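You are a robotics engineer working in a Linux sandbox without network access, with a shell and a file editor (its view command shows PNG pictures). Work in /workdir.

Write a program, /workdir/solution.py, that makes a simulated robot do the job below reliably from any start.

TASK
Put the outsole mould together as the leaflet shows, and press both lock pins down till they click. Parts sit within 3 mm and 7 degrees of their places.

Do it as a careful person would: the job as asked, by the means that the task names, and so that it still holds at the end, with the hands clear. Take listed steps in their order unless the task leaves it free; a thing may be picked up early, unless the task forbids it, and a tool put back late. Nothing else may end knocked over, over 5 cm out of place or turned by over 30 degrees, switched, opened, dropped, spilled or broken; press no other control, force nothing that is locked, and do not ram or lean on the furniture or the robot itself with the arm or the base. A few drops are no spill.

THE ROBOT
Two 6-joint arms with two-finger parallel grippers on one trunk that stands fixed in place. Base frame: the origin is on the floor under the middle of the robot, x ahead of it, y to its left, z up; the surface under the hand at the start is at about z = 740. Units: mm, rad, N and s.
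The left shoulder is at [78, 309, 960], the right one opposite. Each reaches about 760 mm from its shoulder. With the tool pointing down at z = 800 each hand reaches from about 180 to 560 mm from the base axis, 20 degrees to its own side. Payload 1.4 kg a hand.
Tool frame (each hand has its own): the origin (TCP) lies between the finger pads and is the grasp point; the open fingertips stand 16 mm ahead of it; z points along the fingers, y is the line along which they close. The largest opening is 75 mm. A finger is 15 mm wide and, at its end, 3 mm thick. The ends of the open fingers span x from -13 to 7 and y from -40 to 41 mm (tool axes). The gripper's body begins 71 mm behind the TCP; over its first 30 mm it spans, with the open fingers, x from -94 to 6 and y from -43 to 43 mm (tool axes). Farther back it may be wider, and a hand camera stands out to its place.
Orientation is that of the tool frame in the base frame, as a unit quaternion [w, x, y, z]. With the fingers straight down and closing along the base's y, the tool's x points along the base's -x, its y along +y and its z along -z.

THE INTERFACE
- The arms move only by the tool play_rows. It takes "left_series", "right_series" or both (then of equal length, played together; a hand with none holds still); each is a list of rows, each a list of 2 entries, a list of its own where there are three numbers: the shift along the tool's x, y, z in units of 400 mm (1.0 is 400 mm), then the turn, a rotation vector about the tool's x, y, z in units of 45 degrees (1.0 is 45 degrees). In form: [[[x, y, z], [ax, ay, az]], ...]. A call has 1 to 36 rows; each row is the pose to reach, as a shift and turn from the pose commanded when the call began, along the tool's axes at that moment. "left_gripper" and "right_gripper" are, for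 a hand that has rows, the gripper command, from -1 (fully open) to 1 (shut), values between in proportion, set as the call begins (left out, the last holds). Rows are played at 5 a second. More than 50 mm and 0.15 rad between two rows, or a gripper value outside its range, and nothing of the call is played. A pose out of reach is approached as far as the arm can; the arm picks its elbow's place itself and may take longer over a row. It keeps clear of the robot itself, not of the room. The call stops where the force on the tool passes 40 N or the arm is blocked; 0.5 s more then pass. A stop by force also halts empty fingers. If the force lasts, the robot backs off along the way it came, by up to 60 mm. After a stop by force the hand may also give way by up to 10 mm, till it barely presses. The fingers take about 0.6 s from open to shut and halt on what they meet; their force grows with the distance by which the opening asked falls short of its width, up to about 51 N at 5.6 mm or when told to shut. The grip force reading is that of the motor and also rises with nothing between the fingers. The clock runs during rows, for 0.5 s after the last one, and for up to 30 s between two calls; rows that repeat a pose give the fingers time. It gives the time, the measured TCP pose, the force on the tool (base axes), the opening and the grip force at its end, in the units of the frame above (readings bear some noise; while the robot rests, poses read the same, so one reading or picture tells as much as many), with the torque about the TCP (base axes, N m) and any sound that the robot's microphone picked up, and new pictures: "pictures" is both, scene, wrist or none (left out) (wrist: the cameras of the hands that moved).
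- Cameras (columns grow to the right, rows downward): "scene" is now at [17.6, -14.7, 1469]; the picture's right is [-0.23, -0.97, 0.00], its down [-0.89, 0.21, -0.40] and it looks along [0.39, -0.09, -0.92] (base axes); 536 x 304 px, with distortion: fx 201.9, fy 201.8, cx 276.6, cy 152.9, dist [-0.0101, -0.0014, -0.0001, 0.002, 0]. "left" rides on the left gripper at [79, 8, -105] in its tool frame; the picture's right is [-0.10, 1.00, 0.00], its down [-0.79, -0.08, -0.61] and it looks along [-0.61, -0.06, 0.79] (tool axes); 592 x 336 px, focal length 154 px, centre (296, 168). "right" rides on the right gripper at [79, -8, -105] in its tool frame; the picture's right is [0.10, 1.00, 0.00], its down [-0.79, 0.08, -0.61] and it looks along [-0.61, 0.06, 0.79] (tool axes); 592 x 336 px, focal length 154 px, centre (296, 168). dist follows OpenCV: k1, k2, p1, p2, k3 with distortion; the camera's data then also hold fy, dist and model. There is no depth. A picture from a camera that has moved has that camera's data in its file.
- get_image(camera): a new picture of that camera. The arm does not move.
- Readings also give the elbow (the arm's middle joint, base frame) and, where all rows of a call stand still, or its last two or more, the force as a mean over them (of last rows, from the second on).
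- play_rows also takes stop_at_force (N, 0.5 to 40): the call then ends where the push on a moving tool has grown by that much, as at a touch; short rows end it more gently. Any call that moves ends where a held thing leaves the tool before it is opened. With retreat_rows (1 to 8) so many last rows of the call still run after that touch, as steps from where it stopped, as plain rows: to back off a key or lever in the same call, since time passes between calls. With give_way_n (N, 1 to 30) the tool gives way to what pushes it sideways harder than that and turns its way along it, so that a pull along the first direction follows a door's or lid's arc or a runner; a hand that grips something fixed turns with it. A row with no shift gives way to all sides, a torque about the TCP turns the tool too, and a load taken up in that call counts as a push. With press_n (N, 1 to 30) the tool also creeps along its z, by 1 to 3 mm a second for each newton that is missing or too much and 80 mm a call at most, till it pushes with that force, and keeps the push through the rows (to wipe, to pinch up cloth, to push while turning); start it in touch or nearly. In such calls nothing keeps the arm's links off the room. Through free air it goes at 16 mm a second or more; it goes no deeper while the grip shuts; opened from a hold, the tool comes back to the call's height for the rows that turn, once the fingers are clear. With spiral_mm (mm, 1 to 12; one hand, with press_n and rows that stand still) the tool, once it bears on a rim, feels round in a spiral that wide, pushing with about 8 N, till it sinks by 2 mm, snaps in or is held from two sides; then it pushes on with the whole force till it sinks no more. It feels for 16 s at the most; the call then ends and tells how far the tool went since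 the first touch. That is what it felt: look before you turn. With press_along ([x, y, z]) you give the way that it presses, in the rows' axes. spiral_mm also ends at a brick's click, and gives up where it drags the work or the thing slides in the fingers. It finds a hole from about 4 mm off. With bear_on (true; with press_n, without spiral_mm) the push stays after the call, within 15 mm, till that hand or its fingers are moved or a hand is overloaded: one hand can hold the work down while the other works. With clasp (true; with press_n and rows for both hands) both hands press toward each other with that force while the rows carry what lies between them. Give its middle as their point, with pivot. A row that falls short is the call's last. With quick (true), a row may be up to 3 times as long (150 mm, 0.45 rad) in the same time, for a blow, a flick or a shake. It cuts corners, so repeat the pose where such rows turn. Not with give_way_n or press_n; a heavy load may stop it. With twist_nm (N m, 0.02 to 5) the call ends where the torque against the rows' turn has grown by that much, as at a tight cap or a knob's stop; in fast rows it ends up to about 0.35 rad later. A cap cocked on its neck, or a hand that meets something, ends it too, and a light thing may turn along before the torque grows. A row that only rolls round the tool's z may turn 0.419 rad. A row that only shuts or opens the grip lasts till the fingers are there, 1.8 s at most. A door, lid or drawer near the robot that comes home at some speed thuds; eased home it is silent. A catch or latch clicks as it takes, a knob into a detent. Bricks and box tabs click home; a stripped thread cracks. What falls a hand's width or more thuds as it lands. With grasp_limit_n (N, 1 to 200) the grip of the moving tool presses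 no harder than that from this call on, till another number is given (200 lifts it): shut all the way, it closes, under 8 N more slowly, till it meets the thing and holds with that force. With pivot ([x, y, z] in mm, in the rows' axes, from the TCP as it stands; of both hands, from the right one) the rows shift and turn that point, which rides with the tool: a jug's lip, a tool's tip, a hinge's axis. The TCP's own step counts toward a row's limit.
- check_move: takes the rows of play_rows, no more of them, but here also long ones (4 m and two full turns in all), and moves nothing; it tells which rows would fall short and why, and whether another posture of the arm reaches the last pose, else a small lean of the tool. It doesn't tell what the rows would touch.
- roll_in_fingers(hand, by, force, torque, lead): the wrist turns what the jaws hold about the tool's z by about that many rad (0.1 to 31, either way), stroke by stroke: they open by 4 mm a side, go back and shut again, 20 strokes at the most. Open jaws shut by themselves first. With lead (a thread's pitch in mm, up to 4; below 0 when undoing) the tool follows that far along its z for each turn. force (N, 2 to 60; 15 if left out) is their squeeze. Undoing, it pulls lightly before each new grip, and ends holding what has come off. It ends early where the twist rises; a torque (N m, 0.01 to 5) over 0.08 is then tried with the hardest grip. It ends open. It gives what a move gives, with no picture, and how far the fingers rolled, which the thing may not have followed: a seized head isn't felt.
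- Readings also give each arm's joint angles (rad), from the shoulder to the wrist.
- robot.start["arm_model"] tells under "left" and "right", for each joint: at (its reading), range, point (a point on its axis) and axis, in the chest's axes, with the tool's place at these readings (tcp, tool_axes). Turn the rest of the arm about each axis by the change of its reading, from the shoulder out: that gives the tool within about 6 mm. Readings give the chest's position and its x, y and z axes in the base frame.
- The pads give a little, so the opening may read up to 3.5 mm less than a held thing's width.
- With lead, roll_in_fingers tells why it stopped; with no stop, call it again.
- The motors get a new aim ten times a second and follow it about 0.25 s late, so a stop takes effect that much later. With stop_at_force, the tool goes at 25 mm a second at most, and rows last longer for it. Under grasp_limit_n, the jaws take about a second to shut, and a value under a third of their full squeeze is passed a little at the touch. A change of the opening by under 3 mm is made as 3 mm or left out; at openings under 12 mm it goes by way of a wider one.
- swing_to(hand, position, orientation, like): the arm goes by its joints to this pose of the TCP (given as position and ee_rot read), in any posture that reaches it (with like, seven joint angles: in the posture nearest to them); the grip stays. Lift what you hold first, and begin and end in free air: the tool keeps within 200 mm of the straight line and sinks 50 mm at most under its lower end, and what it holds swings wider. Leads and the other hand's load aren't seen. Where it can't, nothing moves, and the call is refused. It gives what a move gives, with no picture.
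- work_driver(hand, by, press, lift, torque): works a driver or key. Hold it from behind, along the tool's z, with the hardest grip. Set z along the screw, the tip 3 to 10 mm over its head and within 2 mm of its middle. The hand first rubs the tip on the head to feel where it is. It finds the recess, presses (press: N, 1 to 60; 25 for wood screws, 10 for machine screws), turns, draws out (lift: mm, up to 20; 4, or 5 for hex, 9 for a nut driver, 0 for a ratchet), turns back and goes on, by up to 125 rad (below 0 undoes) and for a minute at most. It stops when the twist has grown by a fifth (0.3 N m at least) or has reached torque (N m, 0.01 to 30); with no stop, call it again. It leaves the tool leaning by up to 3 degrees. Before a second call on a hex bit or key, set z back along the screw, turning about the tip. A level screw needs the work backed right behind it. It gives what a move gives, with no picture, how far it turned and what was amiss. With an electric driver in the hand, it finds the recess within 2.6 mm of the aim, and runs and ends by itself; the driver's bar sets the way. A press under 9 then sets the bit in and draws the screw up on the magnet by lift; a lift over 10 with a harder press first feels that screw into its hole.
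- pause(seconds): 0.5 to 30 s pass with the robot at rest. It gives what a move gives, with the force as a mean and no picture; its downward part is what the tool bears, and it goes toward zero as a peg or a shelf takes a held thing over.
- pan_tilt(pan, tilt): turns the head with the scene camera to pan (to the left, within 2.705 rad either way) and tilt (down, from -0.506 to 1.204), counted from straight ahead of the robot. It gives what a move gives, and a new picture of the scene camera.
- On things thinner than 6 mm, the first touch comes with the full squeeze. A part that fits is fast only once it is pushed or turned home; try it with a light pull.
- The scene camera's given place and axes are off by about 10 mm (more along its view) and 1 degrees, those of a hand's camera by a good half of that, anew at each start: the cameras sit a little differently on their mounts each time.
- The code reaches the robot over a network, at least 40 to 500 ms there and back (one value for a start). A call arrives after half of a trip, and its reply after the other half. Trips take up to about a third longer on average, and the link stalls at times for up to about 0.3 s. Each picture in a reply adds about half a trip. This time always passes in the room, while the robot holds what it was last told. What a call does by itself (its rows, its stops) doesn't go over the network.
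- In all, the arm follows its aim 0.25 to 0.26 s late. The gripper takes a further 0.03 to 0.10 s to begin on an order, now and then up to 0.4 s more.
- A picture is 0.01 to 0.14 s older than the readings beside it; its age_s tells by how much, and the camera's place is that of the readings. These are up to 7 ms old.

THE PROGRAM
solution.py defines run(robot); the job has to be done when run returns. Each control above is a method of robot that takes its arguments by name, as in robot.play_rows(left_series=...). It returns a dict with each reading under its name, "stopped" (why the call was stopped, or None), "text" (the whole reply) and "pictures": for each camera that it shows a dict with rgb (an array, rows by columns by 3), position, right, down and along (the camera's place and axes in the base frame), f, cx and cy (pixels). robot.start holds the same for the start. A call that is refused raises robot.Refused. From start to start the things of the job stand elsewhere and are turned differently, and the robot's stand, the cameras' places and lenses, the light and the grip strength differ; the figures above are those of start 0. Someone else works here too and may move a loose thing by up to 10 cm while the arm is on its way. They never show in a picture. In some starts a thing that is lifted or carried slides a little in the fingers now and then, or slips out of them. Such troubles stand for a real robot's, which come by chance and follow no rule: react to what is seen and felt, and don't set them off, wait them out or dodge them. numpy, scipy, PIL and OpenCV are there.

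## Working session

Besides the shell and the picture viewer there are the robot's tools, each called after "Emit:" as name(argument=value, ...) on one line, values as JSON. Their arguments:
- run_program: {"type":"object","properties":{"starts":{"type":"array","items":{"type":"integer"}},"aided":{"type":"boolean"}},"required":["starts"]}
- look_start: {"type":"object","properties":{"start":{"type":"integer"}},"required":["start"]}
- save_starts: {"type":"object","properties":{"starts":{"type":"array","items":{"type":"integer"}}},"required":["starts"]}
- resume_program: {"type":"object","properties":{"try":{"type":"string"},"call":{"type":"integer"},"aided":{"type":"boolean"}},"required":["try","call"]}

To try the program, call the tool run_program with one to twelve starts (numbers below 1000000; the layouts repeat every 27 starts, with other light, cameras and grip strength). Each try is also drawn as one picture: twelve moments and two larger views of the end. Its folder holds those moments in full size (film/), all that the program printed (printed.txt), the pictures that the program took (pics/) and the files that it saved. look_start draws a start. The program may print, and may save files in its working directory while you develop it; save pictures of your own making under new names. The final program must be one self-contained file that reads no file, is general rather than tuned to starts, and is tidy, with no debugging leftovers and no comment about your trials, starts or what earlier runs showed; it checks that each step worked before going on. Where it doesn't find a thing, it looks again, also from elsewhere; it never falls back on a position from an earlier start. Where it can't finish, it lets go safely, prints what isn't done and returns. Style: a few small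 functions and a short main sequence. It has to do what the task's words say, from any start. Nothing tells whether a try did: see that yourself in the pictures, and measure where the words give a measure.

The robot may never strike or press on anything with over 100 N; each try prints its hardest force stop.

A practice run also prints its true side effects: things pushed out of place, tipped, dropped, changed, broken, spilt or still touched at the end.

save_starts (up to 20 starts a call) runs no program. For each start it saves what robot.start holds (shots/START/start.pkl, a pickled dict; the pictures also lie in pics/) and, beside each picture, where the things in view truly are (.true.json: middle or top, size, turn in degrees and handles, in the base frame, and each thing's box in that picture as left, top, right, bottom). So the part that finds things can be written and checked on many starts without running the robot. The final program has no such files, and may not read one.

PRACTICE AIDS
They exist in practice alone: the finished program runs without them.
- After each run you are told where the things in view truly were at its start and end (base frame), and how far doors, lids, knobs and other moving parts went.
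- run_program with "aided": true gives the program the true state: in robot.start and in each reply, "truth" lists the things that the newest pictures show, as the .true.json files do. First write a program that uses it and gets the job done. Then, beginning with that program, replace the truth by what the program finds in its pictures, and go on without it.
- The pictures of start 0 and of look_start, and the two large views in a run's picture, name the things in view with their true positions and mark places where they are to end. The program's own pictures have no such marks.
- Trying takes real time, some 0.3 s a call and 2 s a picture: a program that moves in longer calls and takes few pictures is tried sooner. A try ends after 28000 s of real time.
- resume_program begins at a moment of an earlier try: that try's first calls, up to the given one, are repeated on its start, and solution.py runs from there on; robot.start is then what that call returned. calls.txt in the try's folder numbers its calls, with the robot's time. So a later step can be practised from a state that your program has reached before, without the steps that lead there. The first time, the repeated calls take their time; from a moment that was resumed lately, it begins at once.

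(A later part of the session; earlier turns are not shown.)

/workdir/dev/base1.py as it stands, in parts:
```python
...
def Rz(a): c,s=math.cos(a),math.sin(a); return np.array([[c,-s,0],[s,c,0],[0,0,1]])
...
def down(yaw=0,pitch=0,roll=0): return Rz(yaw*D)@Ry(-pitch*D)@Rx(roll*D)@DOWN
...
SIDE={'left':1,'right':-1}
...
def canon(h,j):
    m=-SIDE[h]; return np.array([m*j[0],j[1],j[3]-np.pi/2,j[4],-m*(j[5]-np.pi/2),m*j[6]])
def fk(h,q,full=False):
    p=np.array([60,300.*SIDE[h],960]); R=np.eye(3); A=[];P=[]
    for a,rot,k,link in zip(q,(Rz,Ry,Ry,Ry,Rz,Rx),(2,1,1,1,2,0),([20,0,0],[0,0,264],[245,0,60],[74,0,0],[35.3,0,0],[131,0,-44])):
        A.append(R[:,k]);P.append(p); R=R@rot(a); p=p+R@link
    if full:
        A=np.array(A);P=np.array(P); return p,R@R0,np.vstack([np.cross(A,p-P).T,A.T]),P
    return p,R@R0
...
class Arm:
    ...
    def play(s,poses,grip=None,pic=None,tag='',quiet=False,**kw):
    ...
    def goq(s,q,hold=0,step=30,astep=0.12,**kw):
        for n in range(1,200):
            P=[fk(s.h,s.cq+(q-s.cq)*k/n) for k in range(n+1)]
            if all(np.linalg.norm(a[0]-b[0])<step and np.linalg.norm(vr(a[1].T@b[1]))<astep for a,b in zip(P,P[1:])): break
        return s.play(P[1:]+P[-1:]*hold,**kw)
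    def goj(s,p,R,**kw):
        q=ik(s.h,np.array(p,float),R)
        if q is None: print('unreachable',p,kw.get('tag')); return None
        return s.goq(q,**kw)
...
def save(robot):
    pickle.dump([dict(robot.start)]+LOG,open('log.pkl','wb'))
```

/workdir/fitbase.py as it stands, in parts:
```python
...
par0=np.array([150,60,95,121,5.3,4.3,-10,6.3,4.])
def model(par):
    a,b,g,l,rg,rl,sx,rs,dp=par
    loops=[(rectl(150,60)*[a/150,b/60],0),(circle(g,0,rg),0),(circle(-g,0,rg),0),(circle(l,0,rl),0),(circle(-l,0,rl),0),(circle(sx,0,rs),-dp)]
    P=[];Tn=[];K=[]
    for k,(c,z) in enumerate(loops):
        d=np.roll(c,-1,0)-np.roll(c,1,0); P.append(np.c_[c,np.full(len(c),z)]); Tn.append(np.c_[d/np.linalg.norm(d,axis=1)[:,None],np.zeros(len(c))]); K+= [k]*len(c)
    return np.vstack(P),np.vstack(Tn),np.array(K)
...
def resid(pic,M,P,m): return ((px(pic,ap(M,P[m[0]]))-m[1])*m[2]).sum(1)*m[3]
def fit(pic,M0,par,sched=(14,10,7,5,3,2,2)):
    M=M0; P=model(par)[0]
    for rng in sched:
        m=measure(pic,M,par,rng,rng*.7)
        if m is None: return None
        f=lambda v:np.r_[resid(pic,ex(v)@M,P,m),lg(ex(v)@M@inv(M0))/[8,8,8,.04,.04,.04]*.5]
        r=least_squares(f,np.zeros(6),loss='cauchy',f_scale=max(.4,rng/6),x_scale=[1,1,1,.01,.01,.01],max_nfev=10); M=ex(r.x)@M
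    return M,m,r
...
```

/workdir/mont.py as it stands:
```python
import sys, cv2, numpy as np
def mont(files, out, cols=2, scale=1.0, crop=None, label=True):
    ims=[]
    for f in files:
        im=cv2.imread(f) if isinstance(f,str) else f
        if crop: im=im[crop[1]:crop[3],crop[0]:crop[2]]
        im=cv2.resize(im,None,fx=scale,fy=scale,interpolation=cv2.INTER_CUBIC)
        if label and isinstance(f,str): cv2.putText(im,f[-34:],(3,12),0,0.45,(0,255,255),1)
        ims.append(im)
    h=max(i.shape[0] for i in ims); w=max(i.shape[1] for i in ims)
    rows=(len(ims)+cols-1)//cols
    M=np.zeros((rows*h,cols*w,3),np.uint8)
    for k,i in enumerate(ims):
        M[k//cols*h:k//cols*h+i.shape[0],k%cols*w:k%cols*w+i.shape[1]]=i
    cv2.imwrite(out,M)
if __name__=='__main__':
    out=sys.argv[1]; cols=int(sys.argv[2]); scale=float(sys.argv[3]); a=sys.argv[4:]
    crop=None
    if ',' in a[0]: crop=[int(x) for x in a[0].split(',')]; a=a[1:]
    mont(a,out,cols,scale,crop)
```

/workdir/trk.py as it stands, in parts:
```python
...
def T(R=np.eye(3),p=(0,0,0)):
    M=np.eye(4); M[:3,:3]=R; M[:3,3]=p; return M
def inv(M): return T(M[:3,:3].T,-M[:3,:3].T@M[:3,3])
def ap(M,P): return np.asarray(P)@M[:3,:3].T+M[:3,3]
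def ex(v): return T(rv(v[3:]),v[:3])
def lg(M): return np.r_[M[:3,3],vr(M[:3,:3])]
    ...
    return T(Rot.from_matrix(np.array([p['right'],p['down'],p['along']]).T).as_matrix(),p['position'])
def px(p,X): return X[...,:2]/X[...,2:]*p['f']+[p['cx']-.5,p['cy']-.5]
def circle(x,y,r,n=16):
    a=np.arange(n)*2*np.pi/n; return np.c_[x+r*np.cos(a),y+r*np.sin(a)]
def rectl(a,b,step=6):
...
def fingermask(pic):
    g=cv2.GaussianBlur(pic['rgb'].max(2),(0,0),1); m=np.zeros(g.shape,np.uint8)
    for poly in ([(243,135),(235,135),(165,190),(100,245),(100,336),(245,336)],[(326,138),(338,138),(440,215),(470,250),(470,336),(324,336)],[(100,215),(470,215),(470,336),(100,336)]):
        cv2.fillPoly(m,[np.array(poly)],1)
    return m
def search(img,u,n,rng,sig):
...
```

View /workdir/v/a.png

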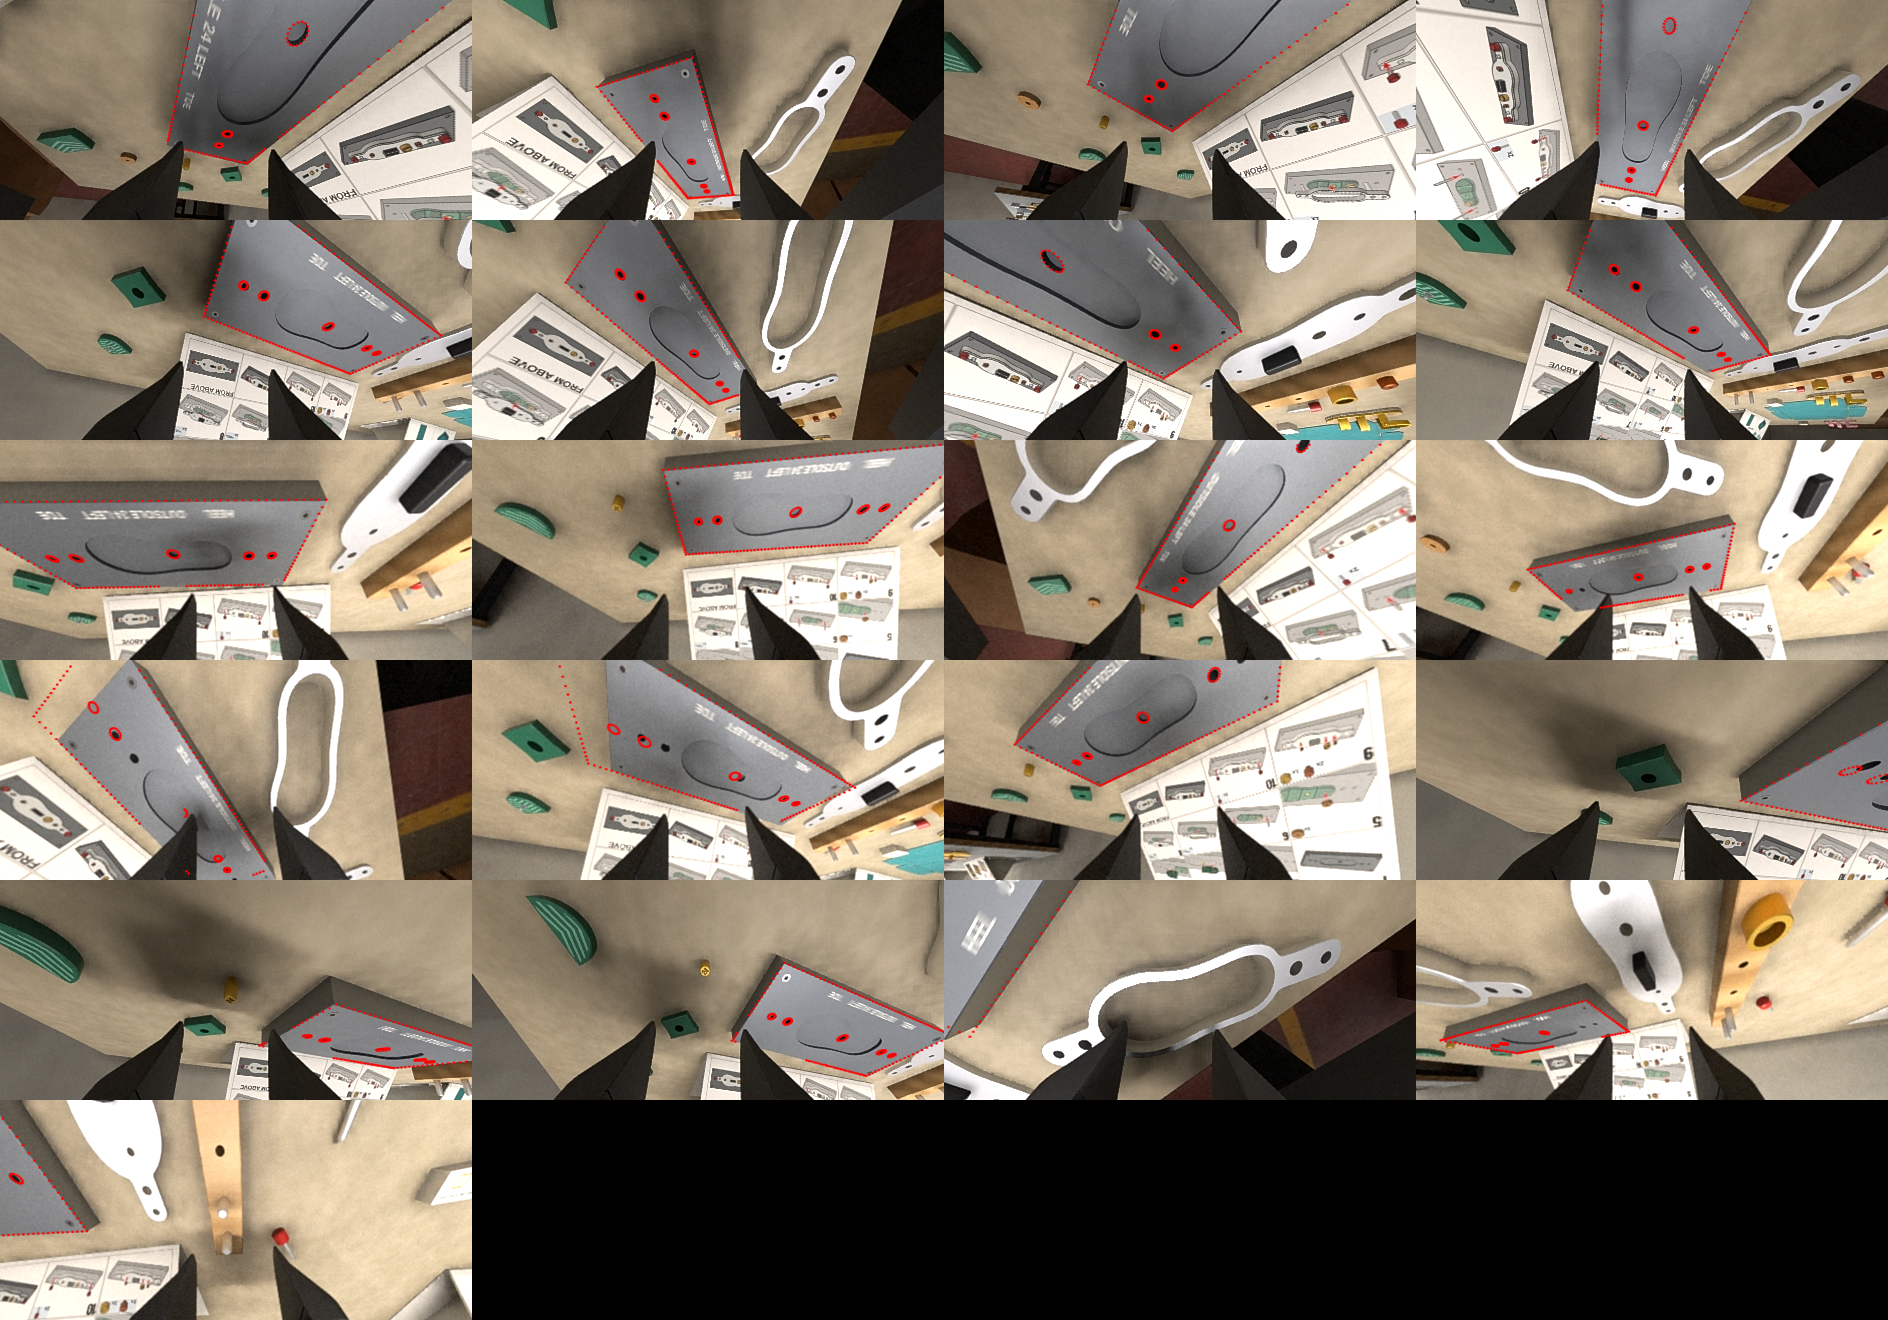

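```bash
cd /workdir; cat > cal1.py <<'E'
from fitbase import *
np.set_printoptions(precision=2)
out=[x for x in pickle.load(open('v/basefit.pkl','rb')) if x[0]['tag']=='base']
def mount(h):
    s=SIDE[h]; al=np.array([-.609,-.060*s,.791]); r=np.array([-.098*s,.995,0]); 
    return T(Rot.from_matrix(np.array([r,np.cross(al,r),al]).T).as_matrix(),[79.4,7.8*s,-105.4])
def grav(h,q):
    p,R,Jc,P=fk(h,q,True); com=[(P[1]+P[2])/2,(P[2]+P[3])/2,(P[3]+P[4])/2,P[4],p+R@[-35,0,-90]]
    m=[1.47,.98,.47,.4,.8]; tau=np.zeros(6)
    for j in range(1,6):
        tau[j]=sum(m[k]*9.81e-3*np.cross(com[k]-P[j],[0,0,-1])@Jc[3:,j] for k in range(j-1,5))
    return tau
def pred(o,th):
    h=o['hand']; q=canon(h,o[h+'_joint angles']); 
    qt=q+th[:6]*D+th[6:12]*D*grav(h,q)+th[18:24]*D*np.tanh((q-o['cq'])*300)
    return T(*fk(h,qt)[::-1])@mount(h)@ex(th[12:18]*[1,1,1,D,D,D])
if __name__=='__main__':
  par=par0.copy(); B=T(Rz(-np.pi/2),[450,0,765]); S={}
  Ms={id(o):M for o,M,g,n in out if g>.7}
  for it in range(3):
    # dims
    views=[]
    for o,*_ in out:
        if id(o) in Ms:
            pic=o['pictures'][o['hand']]; M,m,r=fit(pic,Ms[id(o)],par,(3,2,2)); Ms[id(o)]=M; views.append((o,pic,m))
    def f(v):
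        P=model(np.r_[150,v[:8]])[0]
        return np.concatenate([resid(dict(pic,f=pic['f']*(1+v[8+(o['hand']=='left')]/100)),ex(v[10+6*i:16+6*i]*[1,1,1,.01,.01,.01])@Ms[id(o)],P,m) for i,(o,pic,m) in enumerate(views)])
    r=least_squares(f,np.r_[par[1:],0,0,np.zeros(6*len(views))],loss='cauchy',f_scale=.4,max_nfev=6)
    par[1:]=r.x[:8]; print('dims',par,'df%',r.x[8:10],'med',np.median(np.abs(r.fun)))
    for h in SIDE:
        data=[]
        for o,pic,m in views:
            if o['hand']==h:
                M,m,r=fit(pic,Ms[id(o)],par,(2,2)); data.append((o,M))
        sig=np.r_[[2]*6,[.01,.3,.5,1,1,1],[5]*3,[.7]*3,[.5]*6,[5]*3]
        def f(th,raw=False):
            Bk=T(p=th[24:27])@B
            e=np.array([lg(inv(pred(o,th))@Bk@inv(M)) for o,M in data])/[1,1,1,D,D,D]
            return e if raw else np.r_[(e/[1,1,1,.3,.3,.3]).ravel(),th/sig]
        r=least_squares(f,np.zeros(27),loss='soft_l1'); th=r.x; e=f(th,True)
        print(h,len(data),'off',th[:6],'comp',th[6:12],'\n mount',th[12:18],'back',th[18:24],'base',th[24:],'\n res med',np.median(np.abs(e),0),'max',np.abs(e).max(0))
        for o,*_ in out:
            if o['hand']==h and id(o) not in Ms: Ms[id(o)]=fit(o['pictures'][h],inv(pred(o,th))@T(p=th[24:27])@B,par,(5,3,2))[0]
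        S[h]=th
  pickle.dump((S,par),open('v/cal1.pkl','wb'))
E
time python3 cal1.py
```

```text
dims [150.    60.37  94.72 120.02   4.67   3.66 -10.23   5.97   3.78] df% [-1.91 -0.83] med 0.2255065379373768
left 14 off [-0.01 -4.23  0.39 -2.66 -0.08  2.38] comp [-0.    0.15  0.26 -0.27  0.34  0.  ] 
 mount [ 0.43  2.04 -5.96 -0.36  0.42  0.69] back [ 0.21 -0.02 -0.06 -0.11  0.06 -0.01] base [ 5.82  9.81 15.11] 
 res med [0.69 2.26 0.47 0.37 0.16 0.22] max [2.17 5.13 2.88 1.29 0.77 0.55]
right 22 off [ 0.09 -1.39  0.05 -3.1  -1.8  -0.72] comp [ 0.   -0.01  0.43  0.07 -0.4  -0.  ] 
 mount [ 6.16  2.48  8.74 -0.13  0.67  0.05] back [ 0.09 -0.21 -0.14 -0.42  0.03  0.14] base [3.89 5.66 4.62] 
 res med [1.5  1.14 0.71 0.19 0.57 0.22] max [4.77 3.9  3.62 1.34 1.39 1.55]
dims [150.    60.35  94.72 119.92   4.61   3.65 -10.15   5.92   3.91] df% [-1.83 -1.25] med 0.225778744163721
left 22 off [-0.54 -5.1   1.01 -2.6   0.45  1.96] comp [-0.    0.2   0.23  0.09  0.52  0.  ] 
 mount [ 1.99 -0.   -5.7  -0.64  0.33  0.39] back [ 0.19 -0.04 -0.02 -0.04  0.1  -0.  ] base [ 1.82 10.24 14.03] 
 res med [1.38 1.59 0.72 0.38 0.2  0.22] max [7.13 5.35 2.49 1.55 1.51 1.77]
right 22 off [ 0.07 -1.61  0.04 -2.75 -1.77 -0.75] comp [-0.   -0.    0.39  0.1  -0.29 -0.  ] 
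 mount [ 6.32  2.33  8.96 -0.15  0.62  0.03] back [ 0.09 -0.19 -0.12 -0.38  0.04  0.15] base [4.17 5.62 6.23] 
 res med [1.19 0.93 0.73 0.21 0.49 0.2 ] max [4.39 3.8  3.43 1.28 1.32 1.65]
dims [150.    60.34  94.71 119.91   4.6    3.65 -10.15   5.92   3.92] df% [-1.87 -1.28] med 0.22614571912027093
left 22 off [-0.55 -5.    1.01 -2.68  0.45  1.94] comp [0.   0.2  0.24 0.08 0.47 0.  ] 
 mount [ 1.96  0.12 -5.79 -0.65  0.33  0.4 ] back [ 0.2  -0.04 -0.02 -0.05  0.1  -0.  ] base [ 1.88 10.01 13.73] 
 res med [1.45 1.62 0.57 0.4  0.22 0.22] max [7.35 5.31 2.5  1.56 1.53 1.81]
right 22 off [ 0.05 -1.66 -0.08 -2.67 -1.77 -0.75] comp [-0.    0.    0.4   0.06 -0.31 -0.  ] 
 mount [ 6.35  2.45  8.81 -0.16  0.61  0.03] back [ 0.09 -0.19 -0.11 -0.36  0.04  0.14] base [4.22 5.57 6.7 ] 
 res med [1.17 0.92 0.62 0.2  0.49 0.22] max [4.28 3.87 3.38 1.13 1.27 1.66]
real	0m48.387s
user	0m52.539s
sys	0m0.551s
```

```bash
cd /workdir; python3 - <<'E'
s=open('trk.py').read()
s=s.replace("def px(p,X): return X[...,:2]/X[...,2:]*p['f']+[p['cx']-.5,p['cy']-.5]",
"""def px(p,X):
    k=p.get('k',np.zeros(6)); x=X[...,:2]/X[...,2:]; r=np.minimum((x*x).sum(-1,keepdims=True),6)
    return x*(1+k[3]/100*r+k[4]/100*r*r)*p['f']*(1+k[0]/100)*[1,1+k[5]/100]+[p['cx']-.5+k[1],p['cy']-.5+k[2]]""")
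open('trk.py','w').write(s)
E
cat > cal2.py <<'E'
from cal1 import *
import cal1
from scipy.sparse import lil_matrix
S,par=pickle.load(open('v/cal1.pkl','rb')); B=T(Rz(-np.pi/2),[450,0,765])
Ms={}; Kk={h:np.zeros(6) for h in SIDE}
for o,*_ in out:
    h=o['hand']; th=S[h]; Ms[id(o)]=fit(o['pictures'][h],inv(pred(o,th))@T(p=th[24:27])@B,par,(5,3,2))[0]
for it in range(3):
    views=[]
    for o,*_ in out:
        pic=o['pictures'][o['hand']]; pic['k']=Kk[o['hand']]; M,m,r=fit(pic,Ms[id(o)],par,(3,2,2)); Ms[id(o)]=M; views.append((o,pic,m))
    def f(v):
        P=model(np.r_[150,v[:8]])[0]
        return np.concatenate([resid(dict(pic,k=v[8:14] if o['hand']=='left' else v[14:20]),ex(v[20+6*i:26+6*i]*[1,1,1,.01,.01,.01])@Ms[id(o)],P,m) for i,(o,pic,m) in enumerate(views)])
    r=least_squares(f,np.r_[par[1:],Kk['left'],Kk['right'],np.zeros(6*len(views))],loss='cauchy',f_scale=.4,max_nfev=6)
    par[1:]=r.x[:8]; Kk={'left':r.x[8:14],'right':r.x[14:20]}; print('dims',par,Kk,'med',np.median(np.abs(r.fun)))
    print('sd',np.sqrt(np.diag(np.linalg.inv(r.jac.T@r.jac)))[:20]*.3)
    for i,(o,pic,m) in enumerate(views): Ms[id(o)]=ex(r.x[20+6*i:26+6*i]*[1,1,1,.01,.01,.01])@Ms[id(o)]
INF={}
for o,*_ in out:
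    pic=o['pictures'][o['hand']]; pic['k']=Kk[o['hand']]; M,m,r=fit(pic,Ms[id(o)],par,(2,2)); o['M']=M; o['H']=r.jac.T@r.jac
pickle.dump(([o for o,*_ in out],par,Kk),open('v/cal2.pkl','wb'))
E
time python3 cal2.py
cat > cal3.py <<'E'
from cal1 import *
O,par,Kk=pickle.load(open('v/cal2.pkl','rb')); B=T(Rz(-np.pi/2),[450,0,765])
for h in SIDE:
  data=[o for o in O if o['hand']==h]
  for name,sig in [('full',np.r_[[2]*6,[.01,.3,.5,1,1,1],[5]*3,[.7]*3,[.5]*6,[5]*3]),('nobl',np.r_[[2]*6,[.01,.3,.5,1,1,1],[5]*3,[.7]*3,[.001]*6,[5]*3]),('nocomp',np.r_[[2]*6,[.001]*6,[5]*3,[.7]*3,[.001]*6,[5]*3])]:
    def f(th,raw=False):
        Bk=T(p=th[24:27])@B
        e=np.array([lg(inv(mount(h))@T()@inv(inv(mount(h)))@inv(pred(o,th))@Bk@inv(o['M'])) for o in data])
        e2=np.array([lg(mount(h)@ex(x)@inv(mount(h))) for x in e])/[1,1,1,D,D,D]
        return e2 if raw else np.r_[(e2/[.7,.7,.7,.3,.3,.3]).ravel(),th/sig]
    r=least_squares(f,np.zeros(27),loss='soft_l1'); th=r.x; e=f(th,True)
    print(h,name,len(data),'off',th[:6],'comp',th[6:12],'\n mount',th[12:18],'back',th[18:24],'base',th[24:],'\n res(tool frame) med',np.median(np.abs(e),0),'max',np.abs(e).max(0))
E
python3 cal3.py
```

```text
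dims [150.    60.3   94.66 119.86   4.59   3.65 -10.11   5.93   4.02] {'left': array([-1.68,  0.19,  1.2 , -0.06, -0.03, -1.81]), 'right': array([-1.96,  0.13,  1.21,  0.07, -0.06, -1.16])} med 0.22614449078359428
sd [0.03 0.04 0.04 0.02 0.02 0.07 0.04 0.08 0.55 0.16 2.27 0.1  0.03 1.03 0.67 0.17 2.82 0.13 0.03 1.27]
dims [150.    60.29  94.67 119.88   4.61   3.65 -10.15   5.93   4.04] {'left': array([-2.04,  0.15,  1.47, -0.1 , -0.02, -2.21]), 'right': array([-1.98,  0.03,  2.36,  0.15, -0.09, -1.76])} med 0.2237727687531758
sd [0.03 0.04 0.04 0.02 0.02 0.07 0.04 0.08 0.53 0.16 2.18 0.1  0.03 1.   0.66 0.17 2.75 0.12 0.03 1.24]
dims [150.    60.28  94.68 119.88   4.61   3.66 -10.13   5.92   4.01] {'left': array([-2.19,  0.1 ,  1.15, -0.04, -0.05, -2.13]), 'right': array([-2.08,  0.  ,  1.67,  0.11, -0.08, -1.37])} med 0.2251029810984817
sd [0.03 0.04 0.04 0.02 0.02 0.07 0.04 0.08 0.52 0.16 2.14 0.1  0.02 0.99 0.69 0.17 2.85 0.12 0.02 1.28]
left full 22 off [-0.04 -3.42  1.34 -2.21  0.58  2.4 ] comp [ 0.    0.13 -0.06 -0.36 -1.8   0.01] 
 mount [ 2.68 13.63 -8.38 -0.12  0.06  0.17] back [ 0.24  0.01 -0.01  0.07  0.03 -0.04] base [ 6.75 12.33 24.32] 
 res(tool frame) med [0.47 0.64 0.5  0.31 0.37 0.16] max [3.41 4.1  3.79 1.53 1.83 0.53]
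left nobl 22 off [-0.38 -6.38  2.93 -1.73  0.65  2.15] comp [-0.    0.24 -0.13 -0.26 -1.71  0.  ] 
 mount [ 3.27 11.8  -7.19 -0.12  0.12  0.19] back [ 0.  0. -0.  0.  0. -0.] base [ 1.05 14.08 28.96] 
 res(tool frame) med [1.11 0.94 0.65 0.21 0.42 0.15] max [4.21 5.15 3.55 1.46 1.59 0.77]
left nocomp 22 off [-0.32 -0.95  1.33 -3.48  0.53  2.19] comp [-0.  0.  0. -0. -0.  0.] 
 mount [ 2.9   9.15 -4.91 -0.24  0.2   0.27] back [ 0.  0. -0.  0. -0. -0.] base [ 7.52  9.49 10.21] 
 res(tool frame) med [1.02 1.24 0.9  0.34 0.47 0.18] max [3.66 4.96 3.83 1.5  2.18 0.67]
right full 22 off [ 0.11 -2.31 -0.06 -1.65 -2.02 -0.46] comp [ 0.    0.08  0.26 -0.72 -1.68 -0.  ] 
 mount [ 5.78 13.05  5.82 -0.14  0.95  0.17] back [ 0.17 -0.11 -0.07 -0.18  0.07  0.  ] base [ 3.57  5.82 17.09] 
 res(tool frame) med [0.58 0.6  1.   0.22 0.24 0.17] max [2.94 1.82 2.67 1.32 0.96 0.5 ]
right nobl 22 off [ 0.18 -4.27  0.89 -1.07 -2.02 -0.42] comp [ 0.    0.19  0.12 -0.74 -1.78 -0.01] 
 mount [ 5.4  12.14  5.81 -0.09  0.89  0.17] back [ 0. -0.  0. -0.  0.  0.] base [ 1.44  4.79 20.42] 
 res(tool frame) med [0.72 0.91 0.88 0.22 0.21 0.23] max [2.41 2.54 3.2  1.25 1.   0.52]
right nocomp 22 off [ 0.   -0.17  0.46 -1.96 -2.14 -0.54] comp [ 0.  0.  0. -0. -0. -0.] 
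 mount [ 4.91  8.9   8.52 -0.26  0.98  0.17] back [ 0. -0.  0. -0. -0.  0.] base [7.08 6.06 6.69] 
 res(tool frame) med [0.98 0.82 1.34 0.3  0.35 0.22] max [2.79 2.98 3.47 1.21 1.31 0.51]
real	0m28.984s
user	0m33.029s
sys	0m0.614s
```

```bash
cd /workdir; cat > cal2.py <<'E'
from cal1 import *
import fitbase
S,par=pickle.load(open('v/cal1.pkl','rb')); B=T(Rz(-np.pi/2),[450,0,765])
O=pickle.load(open('v/cal2.pkl','rb'))[0]
def measure(pic,M,par,rng,sig):
    P,Tn,K=model(par); X=ap(M,P); u=px(pic,X); t=px(pic,ap(M,P+Tn*.1))-u; n=np.c_[t[:,1],-t[:,0]]/np.linalg.norm(t,axis=1)[:,None]
    ok=(X[:,2]>20)&(u[:,0]>4)&(u[:,0]<588)&(u[:,1]>4)&(u[:,1]<330)&(K<5)
    ok[ok]&=fingermask(pic)[u[ok,1].astype(int),u[ok,0].astype(int)]==0
    rgb=(cv2.GaussianBlur((pic['rgb']/255.).astype(np.float32)**GAM,(0,0),.5))*2
    idx=np.where(ok)[0]; u=u[ok]; n=n[ok]; K=K[ok]
    d,s=search(rgb,u,n,rng,sig)
    return idx,u+n*d[:,None],n,np.clip(s/.1,0,1)*(s>.04)
fitbase.measure=measure
for GAM in (1,):
  for free in (0,1):
    Kk={h:np.zeros(6) for h in SIDE}; Ms={id(o):o['M'] for o in O}
    for it in range(2):
        views=[]
        for o in O:
            pic=o['pictures'][o['hand']]; pic['k']=Kk[o['hand']]; M,m,r=fit(pic,Ms[id(o)],par,(2,2)); Ms[id(o)]=M; views.append((o,pic,m))
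        KK=model(par)[2]
        def f(v):
            P=model(np.r_[150,v[:8]])[0]
            return np.concatenate([resid(dict(pic,k=free*(v[8:14] if o['hand']=='left' else v[14:20])),ex(v[22+6*i:28+6*i]*[1,1,1,.01,.01,.01])@Ms[id(o)],P,m)+m[3]*np.where(KK[m[0]]==0,v[20],v[21]) for i,(o,pic,m) in enumerate(views)])
        r=least_squares(f,np.r_[par[1:],Kk['left'],Kk['right'],np.zeros(2+6*len(views))],loss='cauchy',f_scale=.4,max_nfev=8)
        par[1:6]=r.x[:5]; Kk={'left':r.x[8:14]*free,'right':r.x[14:20]*free}; print('dims',par,Kk,r.x[20:22],'med',np.median(np.abs(r.fun)),r.cost)
        for i,(o,pic,m) in enumerate(views): Ms[id(o)]=ex(r.x[22+6*i:28+6*i]*[1,1,1,.01,.01,.01])@Ms[id(o)]
ims=[]
for o in (O[14],O[5],O[22],O[30]):
    pic=o['pictures'][o['hand']]; u=px(pic,ap(Ms[id(o)],[100*(1 if o['hand']=='right' else -1),0,0])).astype(int); x=max(u[0]-50,0); y=max(u[1]-35,0)
    ims.append(cv2.resize(np.clip(pic['rgb'][y:y+70,x:x+100,::-1]*1.6,0,255).astype(np.uint8),None,fx=8,fy=8,interpolation=cv2.INTER_NEAREST))
mont(ims,'v/a.png',2)
E
time python3 cal2.py
```

```text
dims [150.    61.06  94.46 119.45   4.35   3.43 -10.15   5.92   3.92] {'left': array([ 0.,  0., -0., -0.,  0., -0.]), 'right': array([ 0., -0.,  0.,  0., -0.,  0.])} [0.5  0.03] med 0.14054966861871665 284.11043157165005
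dims [150.    61.18  94.11 118.93   4.69   3.72 -10.15   5.92   3.92] {'left': array([ 0., -0., -0., -0., -0.,  0.]), 'right': array([ 0., -0., -0., -0.,  0.,  0.])} [0.55 0.13] med 0.15495933686179386 281.6171166752395
dims [150.    61.56  94.34 119.09   4.68   3.7  -10.15   5.92   3.92] {'left': array([ 1.06, -0.45,  2.47, -0.83,  0.19,  4.68]), 'right': array([ 2.67, -0.52,  7.12, -0.11, -0.02,  1.78])} [0.17 0.2 ] med 0.14900356546796364 293.50079710787526
dims [150.    62.17  93.89 118.83   5.     4.02 -10.15   5.92   3.92] {'left': array([ 1.25, -0.08, -0.51, -0.76,  0.16,  8.14]), 'right': array([-1.26, -1.02, -3.43, -0.26, -0.02,  4.74])} [0.55 0.24] med 0.162135696260794 292.7341757356251
real	0m26.031s
user	0m31.192s
sys	0m0.595s
```

View /workdir/v/a.png

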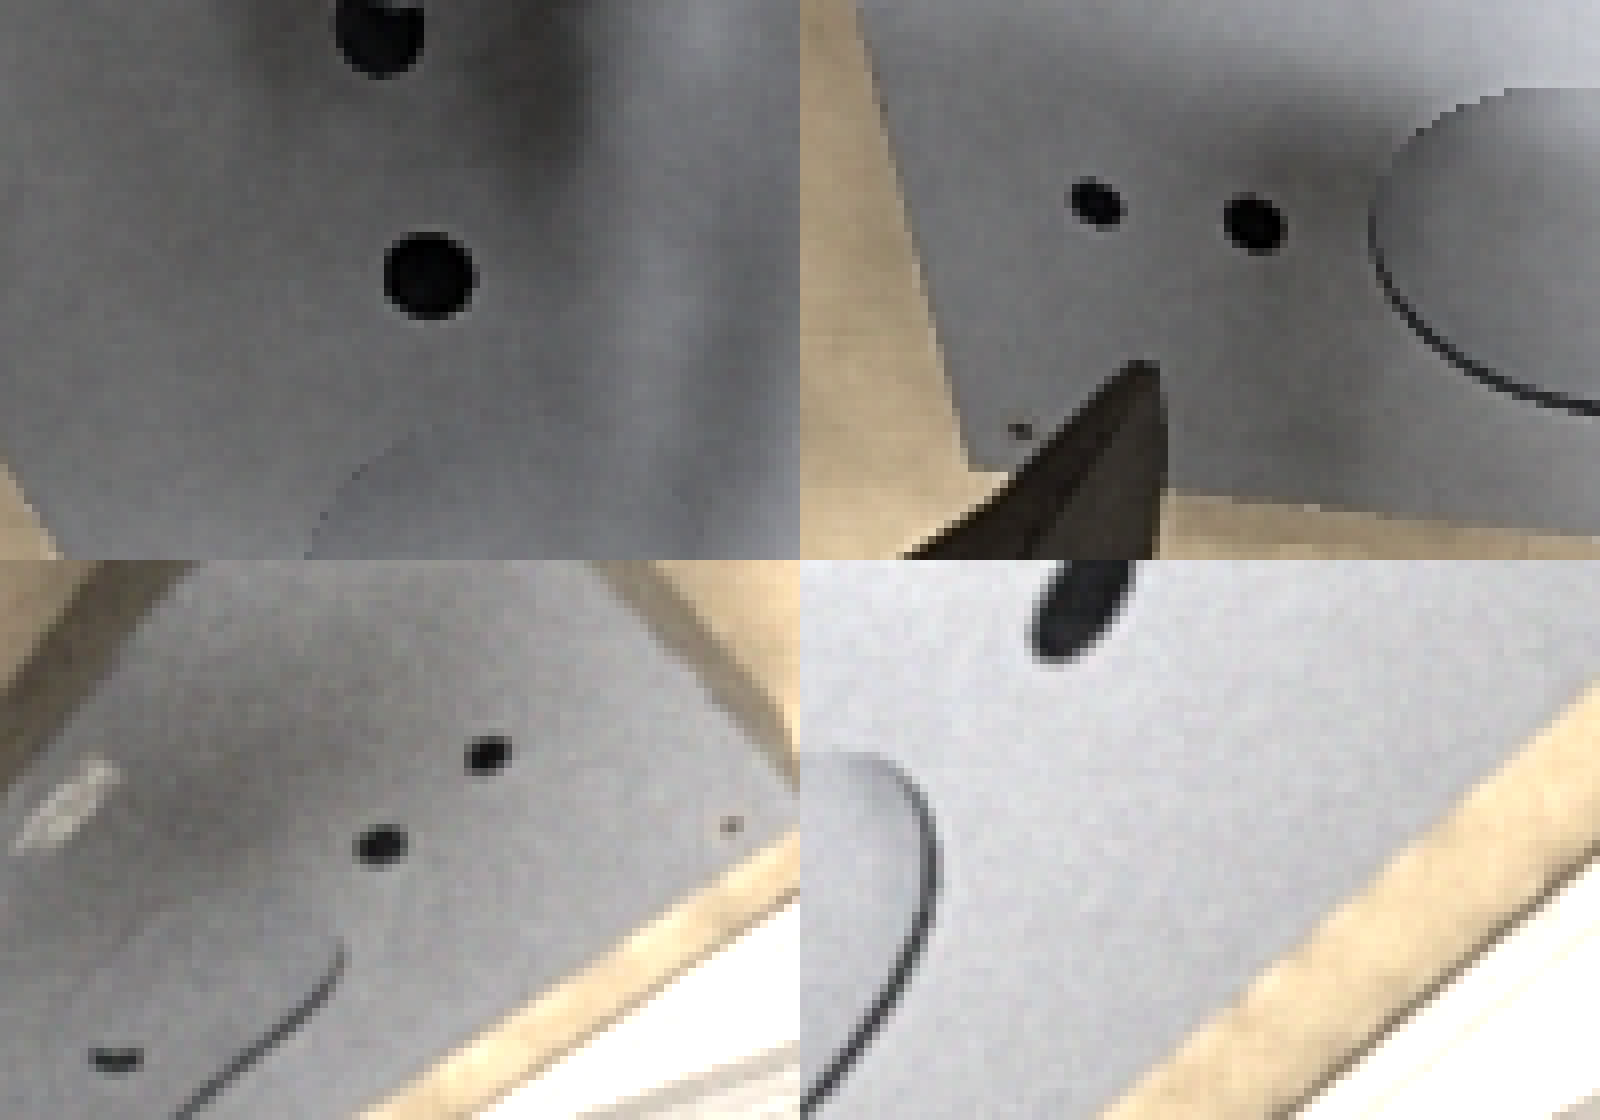

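```bash
cd /workdir; cat dev/base1.py > solution.py; cat >> solution.py <<'E'
def run(robot):
    R=Arm(robot,'right')
    R.goj([500,-150,880],down(20,25)); q0=R.cq.copy()
    for a in list(range(4,41,4))+list(range(36,-41,-4))+list(range(-36,21,4)):
        R.goq(q0+a*1e-3,tag='loop',quiet=True)
    R.goq(q0+.02,hold=10,tag='loop',quiet=True)
    rng=np.random.default_rng(0)
    amp=np.array([8,28,28,16,12,14])*1e-3
    for mode,seq in enumerate([[0],[1.5,1.5,-1.2,-1.2,.9,.9,-.6,-.6,.3,0,0],[2,-2,1.6,-1.6,1.3,-1.3,1,-1,.7,-.7,.4,-.4,0]]):
        for k in range(6):
            q=q0+rng.normal(0,.03,6)
            R.play([fk('right',q)]*2+[fk('right',q+amp*s) for s in seq],tag=f'dither{mode}') if R.goq((q+R.cq)/2,quiet=True) else None
    save(robot)
E
cat > pl.py <<'E'
import numpy as np,cv2
def plot(series,w=420,h=320,title=''):
    im=np.full((h,w,3),255,np.uint8); A=np.vstack(series); lo,hi=A.min(0),A.max(0); d=np.maximum(hi-lo,1e-9)
    cols=[(200,0,0),(0,0,220),(0,150,0),(0,0,0),(200,0,200),(0,160,200)]
    for k,s in enumerate(series):
        p=((np.array(s)-lo)/d*[w-40,-(h-40)]+[30,h-20]).astype(int)
        cv2.polylines(im,[p.reshape(-1,1,2)],False,cols[k%6],1,cv2.LINE_AA)
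        for x in p: cv2.circle(im,tuple(map(int,x)),2,cols[k%6],-1)
    cv2.putText(im,f'{title} x {lo[0]:.1f}..{hi[0]:.1f} y {lo[1]:.1f}..{hi[1]:.1f}',(3,12),0,.45,(0,0,0),1)
    return im
E
```

```text
(no output)
```

Emit:
run_program(starts=[7,3])

```text
start 7: the program crashed; ended at 61 s after 61 calls; force stops 0; side effects: none; picture: runs/007_start7/film.png
truly, at the start (base frame, mm): heel tread plate middle [669.0, -284.0, 752.0], turned 30.0 degrees; arch tread plate middle [520.0, -224.0, 747.0], turned 39.0 degrees; ball tread plate middle [259.0, -228.0, 747.0], turned 128.0 degrees; toe tread plate middle [436.0, -351.0, 747.0], turned 121.0 degrees; size stamp middle [424.0, -213.0, 750.0], turned 156.0 degrees; heel filler middle [331.0, -248.0, 745.0], turned 0.0 degrees; mould frame middle [290.0, 19.0, 751.0], turned 66.0 degrees; mould lid middle [375.0, 240.0, 755.0], turned 2.0 degrees; guide pin middle [517.0, 335.0, 782.0], turned -90.0 degrees; air vent middle [303.0, 335.0, 776.0], turned -90.0 degrees; guide pin middle [477.0, 335.0, 782.0], turned -90.0 degrees; air vent middle [269.0, 335.0, 776.0], turned -90.0 degrees; pouring bush middle [343.0, 335.0, 779.0], turned -90.0 degrees; lock pin middle [406.0, 454.0, 750.0], turned -96.0 degrees; lock pin middle [553.0, 418.0, 750.0], turned -57.0 degrees; mould leaflet middle [654.0, 56.0, 873.0], turned -86.0 degrees
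truly, at the end (base frame, mm): heel tread plate middle [669.0, -284.0, 752.0], turned 30.0 degrees; arch tread plate middle [520.0, -224.0, 747.0], turned 39.0 degrees; ball tread plate middle [259.0, -228.0, 747.0], turned 128.0 degrees; toe tread plate middle [436.0, -351.0, 747.0], turned 121.0 degrees; size stamp middle [424.0, -213.0, 750.0], turned 156.0 degrees; heel filler middle [331.0, -248.0, 745.0], turned 0.0 degrees; mould frame middle [290.0, 19.0, 751.0], turned 66.0 degrees; mould lid middle [375.0, 240.0, 755.0], turned 2.0 degrees; guide pin middle [517.0, 335.0, 782.0], turned -90.0 degrees; air vent middle [303.0, 335.0, 776.0], turned -90.0 degrees; guide pin middle [477.0, 335.0, 782.0], turned -90.0 degrees; air vent middle [269.0, 335.0, 776.0], turned -90.0 degrees; pouring bush middle [343.0, 335.0, 779.0], turned -90.0 degrees; lock pin middle [406.0, 454.0, 750.0], turned -96.0 degrees; lock pin middle [553.0, 418.0, 750.0], turned -57.0 degrees; mould leaflet middle [654.0, 56.0, 873.0], turned -86.0 degrees
 right t 2.2 cmd [ 500. -150.  880.] err [-0.2  3.4  7. ] dq [  7.9 -11.5  -6.8   7.9  -2.5   5.9] F [-2.6, -0.5, 0.6] w 74.9 None
dither0 right t 48.5 cmd [ 494.2 -152.5  875.8] err [-2.7  3.8 -4.4] dq [ 6.1 13.5 -7.   9.8  8.6  4. ] F [1.4, 0.4, -0.9] w 74.9 None
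dither0 right t 50.6 cmd [ 507.  -131.1  876.2] err [-4.4 -2.1  3.3] dq [ -5.2 -16.9  14.3   8.9   9.2   4.7] F [-4.0, -3.4, -0.9] w 74.9 None
dither0 right t 52.9 cmd [ 526.3 -179.8  896.2] err [ -6.7   1.3 -12.2] dq [ 4.6 11.1 25.6 -9.1  3.8  3.4] F [-1.2, 0.5, -1.3] w 74.9 None
dither0 right t 55.2 cmd [ 488.4 -151.   865.2] err [ 3.2 -1.1  7.3] dq [ -6.5 -21.8   9.1 -16.    5.5  -4.7] F [0.1, -1.0, 1.2] w 74.9 None
dither0 right t 57.5 cmd [ 508.6 -135.5  887.5] err [-6.5 -3.7 -8.3] dq [-3.2  6.7 15.5  9.6 -0.7  3.3] F [-1.0, 0.0, -2.3] w 74.9 None
dither0 right t 59.6 cmd [ 502.1 -162.5  883.3] err [ 2.4  1.  -5.2] dq [  1.2  15.8  -4.  -12.3  -4.9  -0.8] F [3.3, 1.2, -0.8] w 74.9 None
Traceback (most recent call last):
  File "solution.py", line 79, in run
    R.play([fk('right',q)]*2+[fk('right',q+amp*s) for s in seq],tag=f'dither{mode}') if R.goq((q+R.cq)/2,quiet=True) else None
    ~~~~~~^^^^^^^^^^^^^^^^^^^^^^^^^^^^^^^^^^^^^^^^^^^^^^^^^^^^^^^^^^^^^^^^^^^^^^^^^^
  File "solution.py", line 46, in play
    o=s.r.play_rows(**a,**kw); s.take(o); s.cp,s.cR=poses[-1]; s.cq=ik(s.h,s.cp,s.cR,0)
Refused: row 5 steps farther than a row can; nothing moved

start 3: the program crashed; ended at 65 s after 61 calls; force stops 0; side effects: none; picture: runs/007_start3/film.png
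truly, at the start (base frame, mm): heel tread plate middle [488.0, -467.0, 752.0], turned 100.0 degrees; arch tread plate middle [397.0, -370.0, 747.0], turned -170.0 degrees; ball tread plate middle [498.0, -324.0, 747.0], turned 2.0 degrees; toe tread plate middle [617.0, -387.0, 747.0], turned 166.0 degrees; size stamp middle [517.0, -251.0, 750.0], turned 77.0 degrees; heel filler middle [574.0, -310.0, 745.0], turned -144.0 degrees; mould frame middle [484.0, -87.0, 751.0], turned -92.0 degrees; mould lid middle [540.0, 111.0, 755.0], turned 2.0 degrees; guide pin middle [667.0, 235.0, 782.0], turned -90.0 degrees; air vent middle [453.0, 235.0, 776.0], turned -90.0 degrees; guide pin middle [627.0, 235.0, 782.0], turned -90.0 degrees; air vent middle [419.0, 235.0, 776.0], turned -90.0 degrees; pouring bush middle [493.0, 235.0, 779.0], turned -90.0 degrees; lock pin middle [393.0, 29.0, 750.0], turned 109.0 degrees; lock pin middle [696.0, 323.0, 750.0], turned -152.0 degrees; yellow sandal middle [477.0, 495.0, 760.0], turned -5.0 degrees
truly, at the end (base frame, mm): heel tread plate middle [488.0, -467.0, 752.0], turned 100.0 degrees; arch tread plate middle [397.0, -370.0, 747.0], turned -170.0 degrees; ball tread plate middle [498.0, -324.0, 747.0], turned 2.0 degrees; toe tread plate middle [617.0, -387.0, 747.0], turned 166.0 degrees; size stamp middle [517.0, -251.0, 750.0], turned 77.0 degrees; heel filler middle [574.0, -310.0, 745.0], turned -144.0 degrees; mould frame middle [484.0, -87.0, 751.0], turned -92.0 degrees; mould lid middle [540.0, 111.0, 755.0], turned 2.0 degrees; guide pin middle [667.0, 235.0, 782.0], turned -90.0 degrees; air vent middle [453.0, 235.0, 776.0], turned -90.0 degrees; guide pin middle [627.0, 235.0, 782.0], turned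 -90.0 degrees; air vent middle [419.0, 235.0, 776.0], turned -90.0 degrees; pouring bush middle [493.0, 235.0, 779.0], turned -90.0 degrees; lock pin middle [393.0, 29.0, 750.0], turned 109.0 degrees; lock pin middle [696.0, 323.0, 750.0], turned -152.0 degrees; yellow sandal middle [477.0, 495.0, 760.0], turned -5.0 degrees
 right t 4.4 cmd [ 500. -150.  880.] err [-4.4 -1.9 -0.6] dq [ 0.9 -9.5 16.2  3.9 -5.5 -1.1] F [-7.1, -2.6, -0.7] w 75.0 None
dither0 right t 52.4 cmd [ 494.2 -152.5  875.8] err [-1.7  1.9 -3.9] dq [ 1.1  9.5 -3.   4.8 10.6  2. ] F [2.7, 1.4, -1.2] w 75.0 None
dither0 right t 54.6 cmd [ 507.  -131.1  876.2] err [-3.3 -2.1  3.6] dq [ -5.2 -13.9   3.3  17.9   6.2   1.7] F [-4.3, -2.0, -0.6] w 75.0 None
dither0 right t 56.8 cmd [ 526.3 -179.8  896.2] err [-3.6  0.9 -9.3] dq [ 2.6 16.1  4.6  3.9  3.8  1.4] F [-0.9, 0.9, -1.7] w 75.0 None
dither0 right t 59.3 cmd [ 488.4 -151.   865.2] err [7.4 1.2 8.6] dq [ -4.5  -7.8 -16.9  -5.    7.5  -6.7] F [0.5, -0.7, 1.0] w 75.0 None
dither0 right t 61.5 cmd [ 508.6 -135.5  887.5] err [-3.  -3.7 -9.6] dq [-5.2 18.7 -0.5 12.6  1.3 -0.7] F [-0.7, -0.9, -0.4] w 75.0 None
dither0 right t 63.7 cmd [ 502.1 -162.5  883.3] err [ 3.8  1.  -4.2] dq [  3.2  20.8 -16.   -3.3  -6.9  -6.8] F [3.2, 0.6, -0.2] w 75.0 None
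Traceback (most recent call last):
  File "solution.py", line 79, in run
    R.play([fk('right',q)]*2+[fk('right',q+amp*s) for s in seq],tag=f'dither{mode}') if R.goq((q+R.cq)/2,quiet=True) else None
    ~~~~~~^^^^^^^^^^^^^^^^^^^^^^^^^^^^^^^^^^^^^^^^^^^^^^^^^^^^^^^^^^^^^^^^^^^^^^^^^^
  File "solution.py", line 46, in play
    o=s.r.play_rows(**a,**kw); s.take(o); s.cp,s.cR=poses[-1]; s.cq=ik(s.h,s.cp,s.cR,0)
Refused: row 5 steps farther than a row can; nothing moved
```

```bash
cd /workdir; ls runs/007_start3; python3 - <<'E'
s=open('dev/base1.py').read()
s+='''
def run(robot):
    try: main(robot)
    finally:
        save(robot); import sys; sys.stdout=sys.__stdout__
import builtins
_f=open('out.txt','w')
def print(*a): builtins.print(*a,file=_f,flush=True)
'''
open('dev/base1.py','w').write(s.replace("_f=open('out.txt','w')\ndef print(*a): builtins.print(*a,file=_f,flush=True)\n",""))
open('dev/quiet.py','w').write("_f=open('out.txt','w')\ndef print(*a): builtins.print(*a,file=_f,flush=True)\n")
E
cat dev/base1.py dev/quiet.py > solution.py; cat >> solution.py <<'E'
def main(robot):
    R=Arm(robot,'right')
    R.goj([500,-150,880],down(20,25)); q0=R.cq.copy()
    for a in list(range(4,41,4))+list(range(36,-41,-4))+list(range(-36,21,4)):
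        R.goq(q0+a*1e-3,tag='loop',quiet=True)
    R.goq(q0+.02,hold=10,tag='loop',quiet=True)
    rng=np.random.default_rng(0)
    amp=np.array([7,20,-20,14,10,10])*1e-3
    for mode,seq in enumerate([[1.5,1.5,-1.2,-1.2,.9,.9,-.6,-.6,.3,0,0],[1.7,-1.6,1.5,-1.4,1.3,-1.2,1,-.9,.7,-.6,.4,-.3,0]]):
        for k in range(6):
            q=q0+rng.normal(0,.03,6)
            R.goq(q,quiet=True); R.play([fk('right',q+amp*s) for s in seq],tag=f'dither{mode}')
E
```

```text
calls.txt
film
film.png
pics
printed.txt
solution.py
```

Emit:
run_program(starts=[3])

```text
start 3: the program ran to its end; ended at 100 s after 71 calls; force stops 0; side effects: none; picture: runs/008_start3/film.png
truly, at the start (base frame, mm): heel tread plate middle [488.0, -467.0, 752.0], turned 100.0 degrees; arch tread plate middle [397.0, -370.0, 747.0], turned -170.0 degrees; ball tread plate middle [498.0, -324.0, 747.0], turned 2.0 degrees; toe tread plate middle [617.0, -387.0, 747.0], turned 166.0 degrees; size stamp middle [517.0, -251.0, 750.0], turned 77.0 degrees; heel filler middle [574.0, -310.0, 745.0], turned -144.0 degrees; mould frame middle [484.0, -87.0, 751.0], turned -92.0 degrees; mould lid middle [540.0, 111.0, 755.0], turned 2.0 degrees; guide pin middle [667.0, 235.0, 782.0], turned -90.0 degrees; air vent middle [453.0, 235.0, 776.0], turned -90.0 degrees; guide pin middle [627.0, 235.0, 782.0], turned -90.0 degrees; air vent middle [419.0, 235.0, 776.0], turned -90.0 degrees; pouring bush middle [493.0, 235.0, 779.0], turned -90.0 degrees; lock pin middle [393.0, 29.0, 750.0], turned 109.0 degrees; lock pin middle [696.0, 323.0, 750.0], turned -152.0 degrees; yellow sandal middle [477.0, 495.0, 760.0], turned -5.0 degrees
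truly, at the end (base frame, mm): heel tread plate middle [488.0, -467.0, 752.0], turned 100.0 degrees; arch tread plate middle [397.0, -370.0, 747.0], turned -170.0 degrees; ball tread plate middle [498.0, -324.0, 747.0], turned 2.0 degrees; toe tread plate middle [617.0, -387.0, 747.0], turned 166.0 degrees; size stamp middle [517.0, -251.0, 750.0], turned 77.0 degrees; heel filler middle [574.0, -310.0, 745.0], turned -144.0 degrees; mould frame middle [484.0, -87.0, 751.0], turned -92.0 degrees; mould lid middle [540.0, 111.0, 755.0], turned 2.0 degrees; guide pin middle [667.0, 235.0, 782.0], turned -90.0 degrees; air vent middle [453.0, 235.0, 776.0], turned -90.0 degrees; guide pin middle [627.0, 235.0, 782.0], turned -90.0 degrees; air vent middle [419.0, 235.0, 776.0], turned -90.0 degrees; pouring bush middle [493.0, 235.0, 779.0], turned -90.0 degrees; lock pin middle [393.0, 29.0, 750.0], turned 109.0 degrees; lock pin middle [696.0, 323.0, 750.0], turned -152.0 degrees; yellow sandal middle [477.0, 495.0, 760.0], turned -5.0 degrees
```

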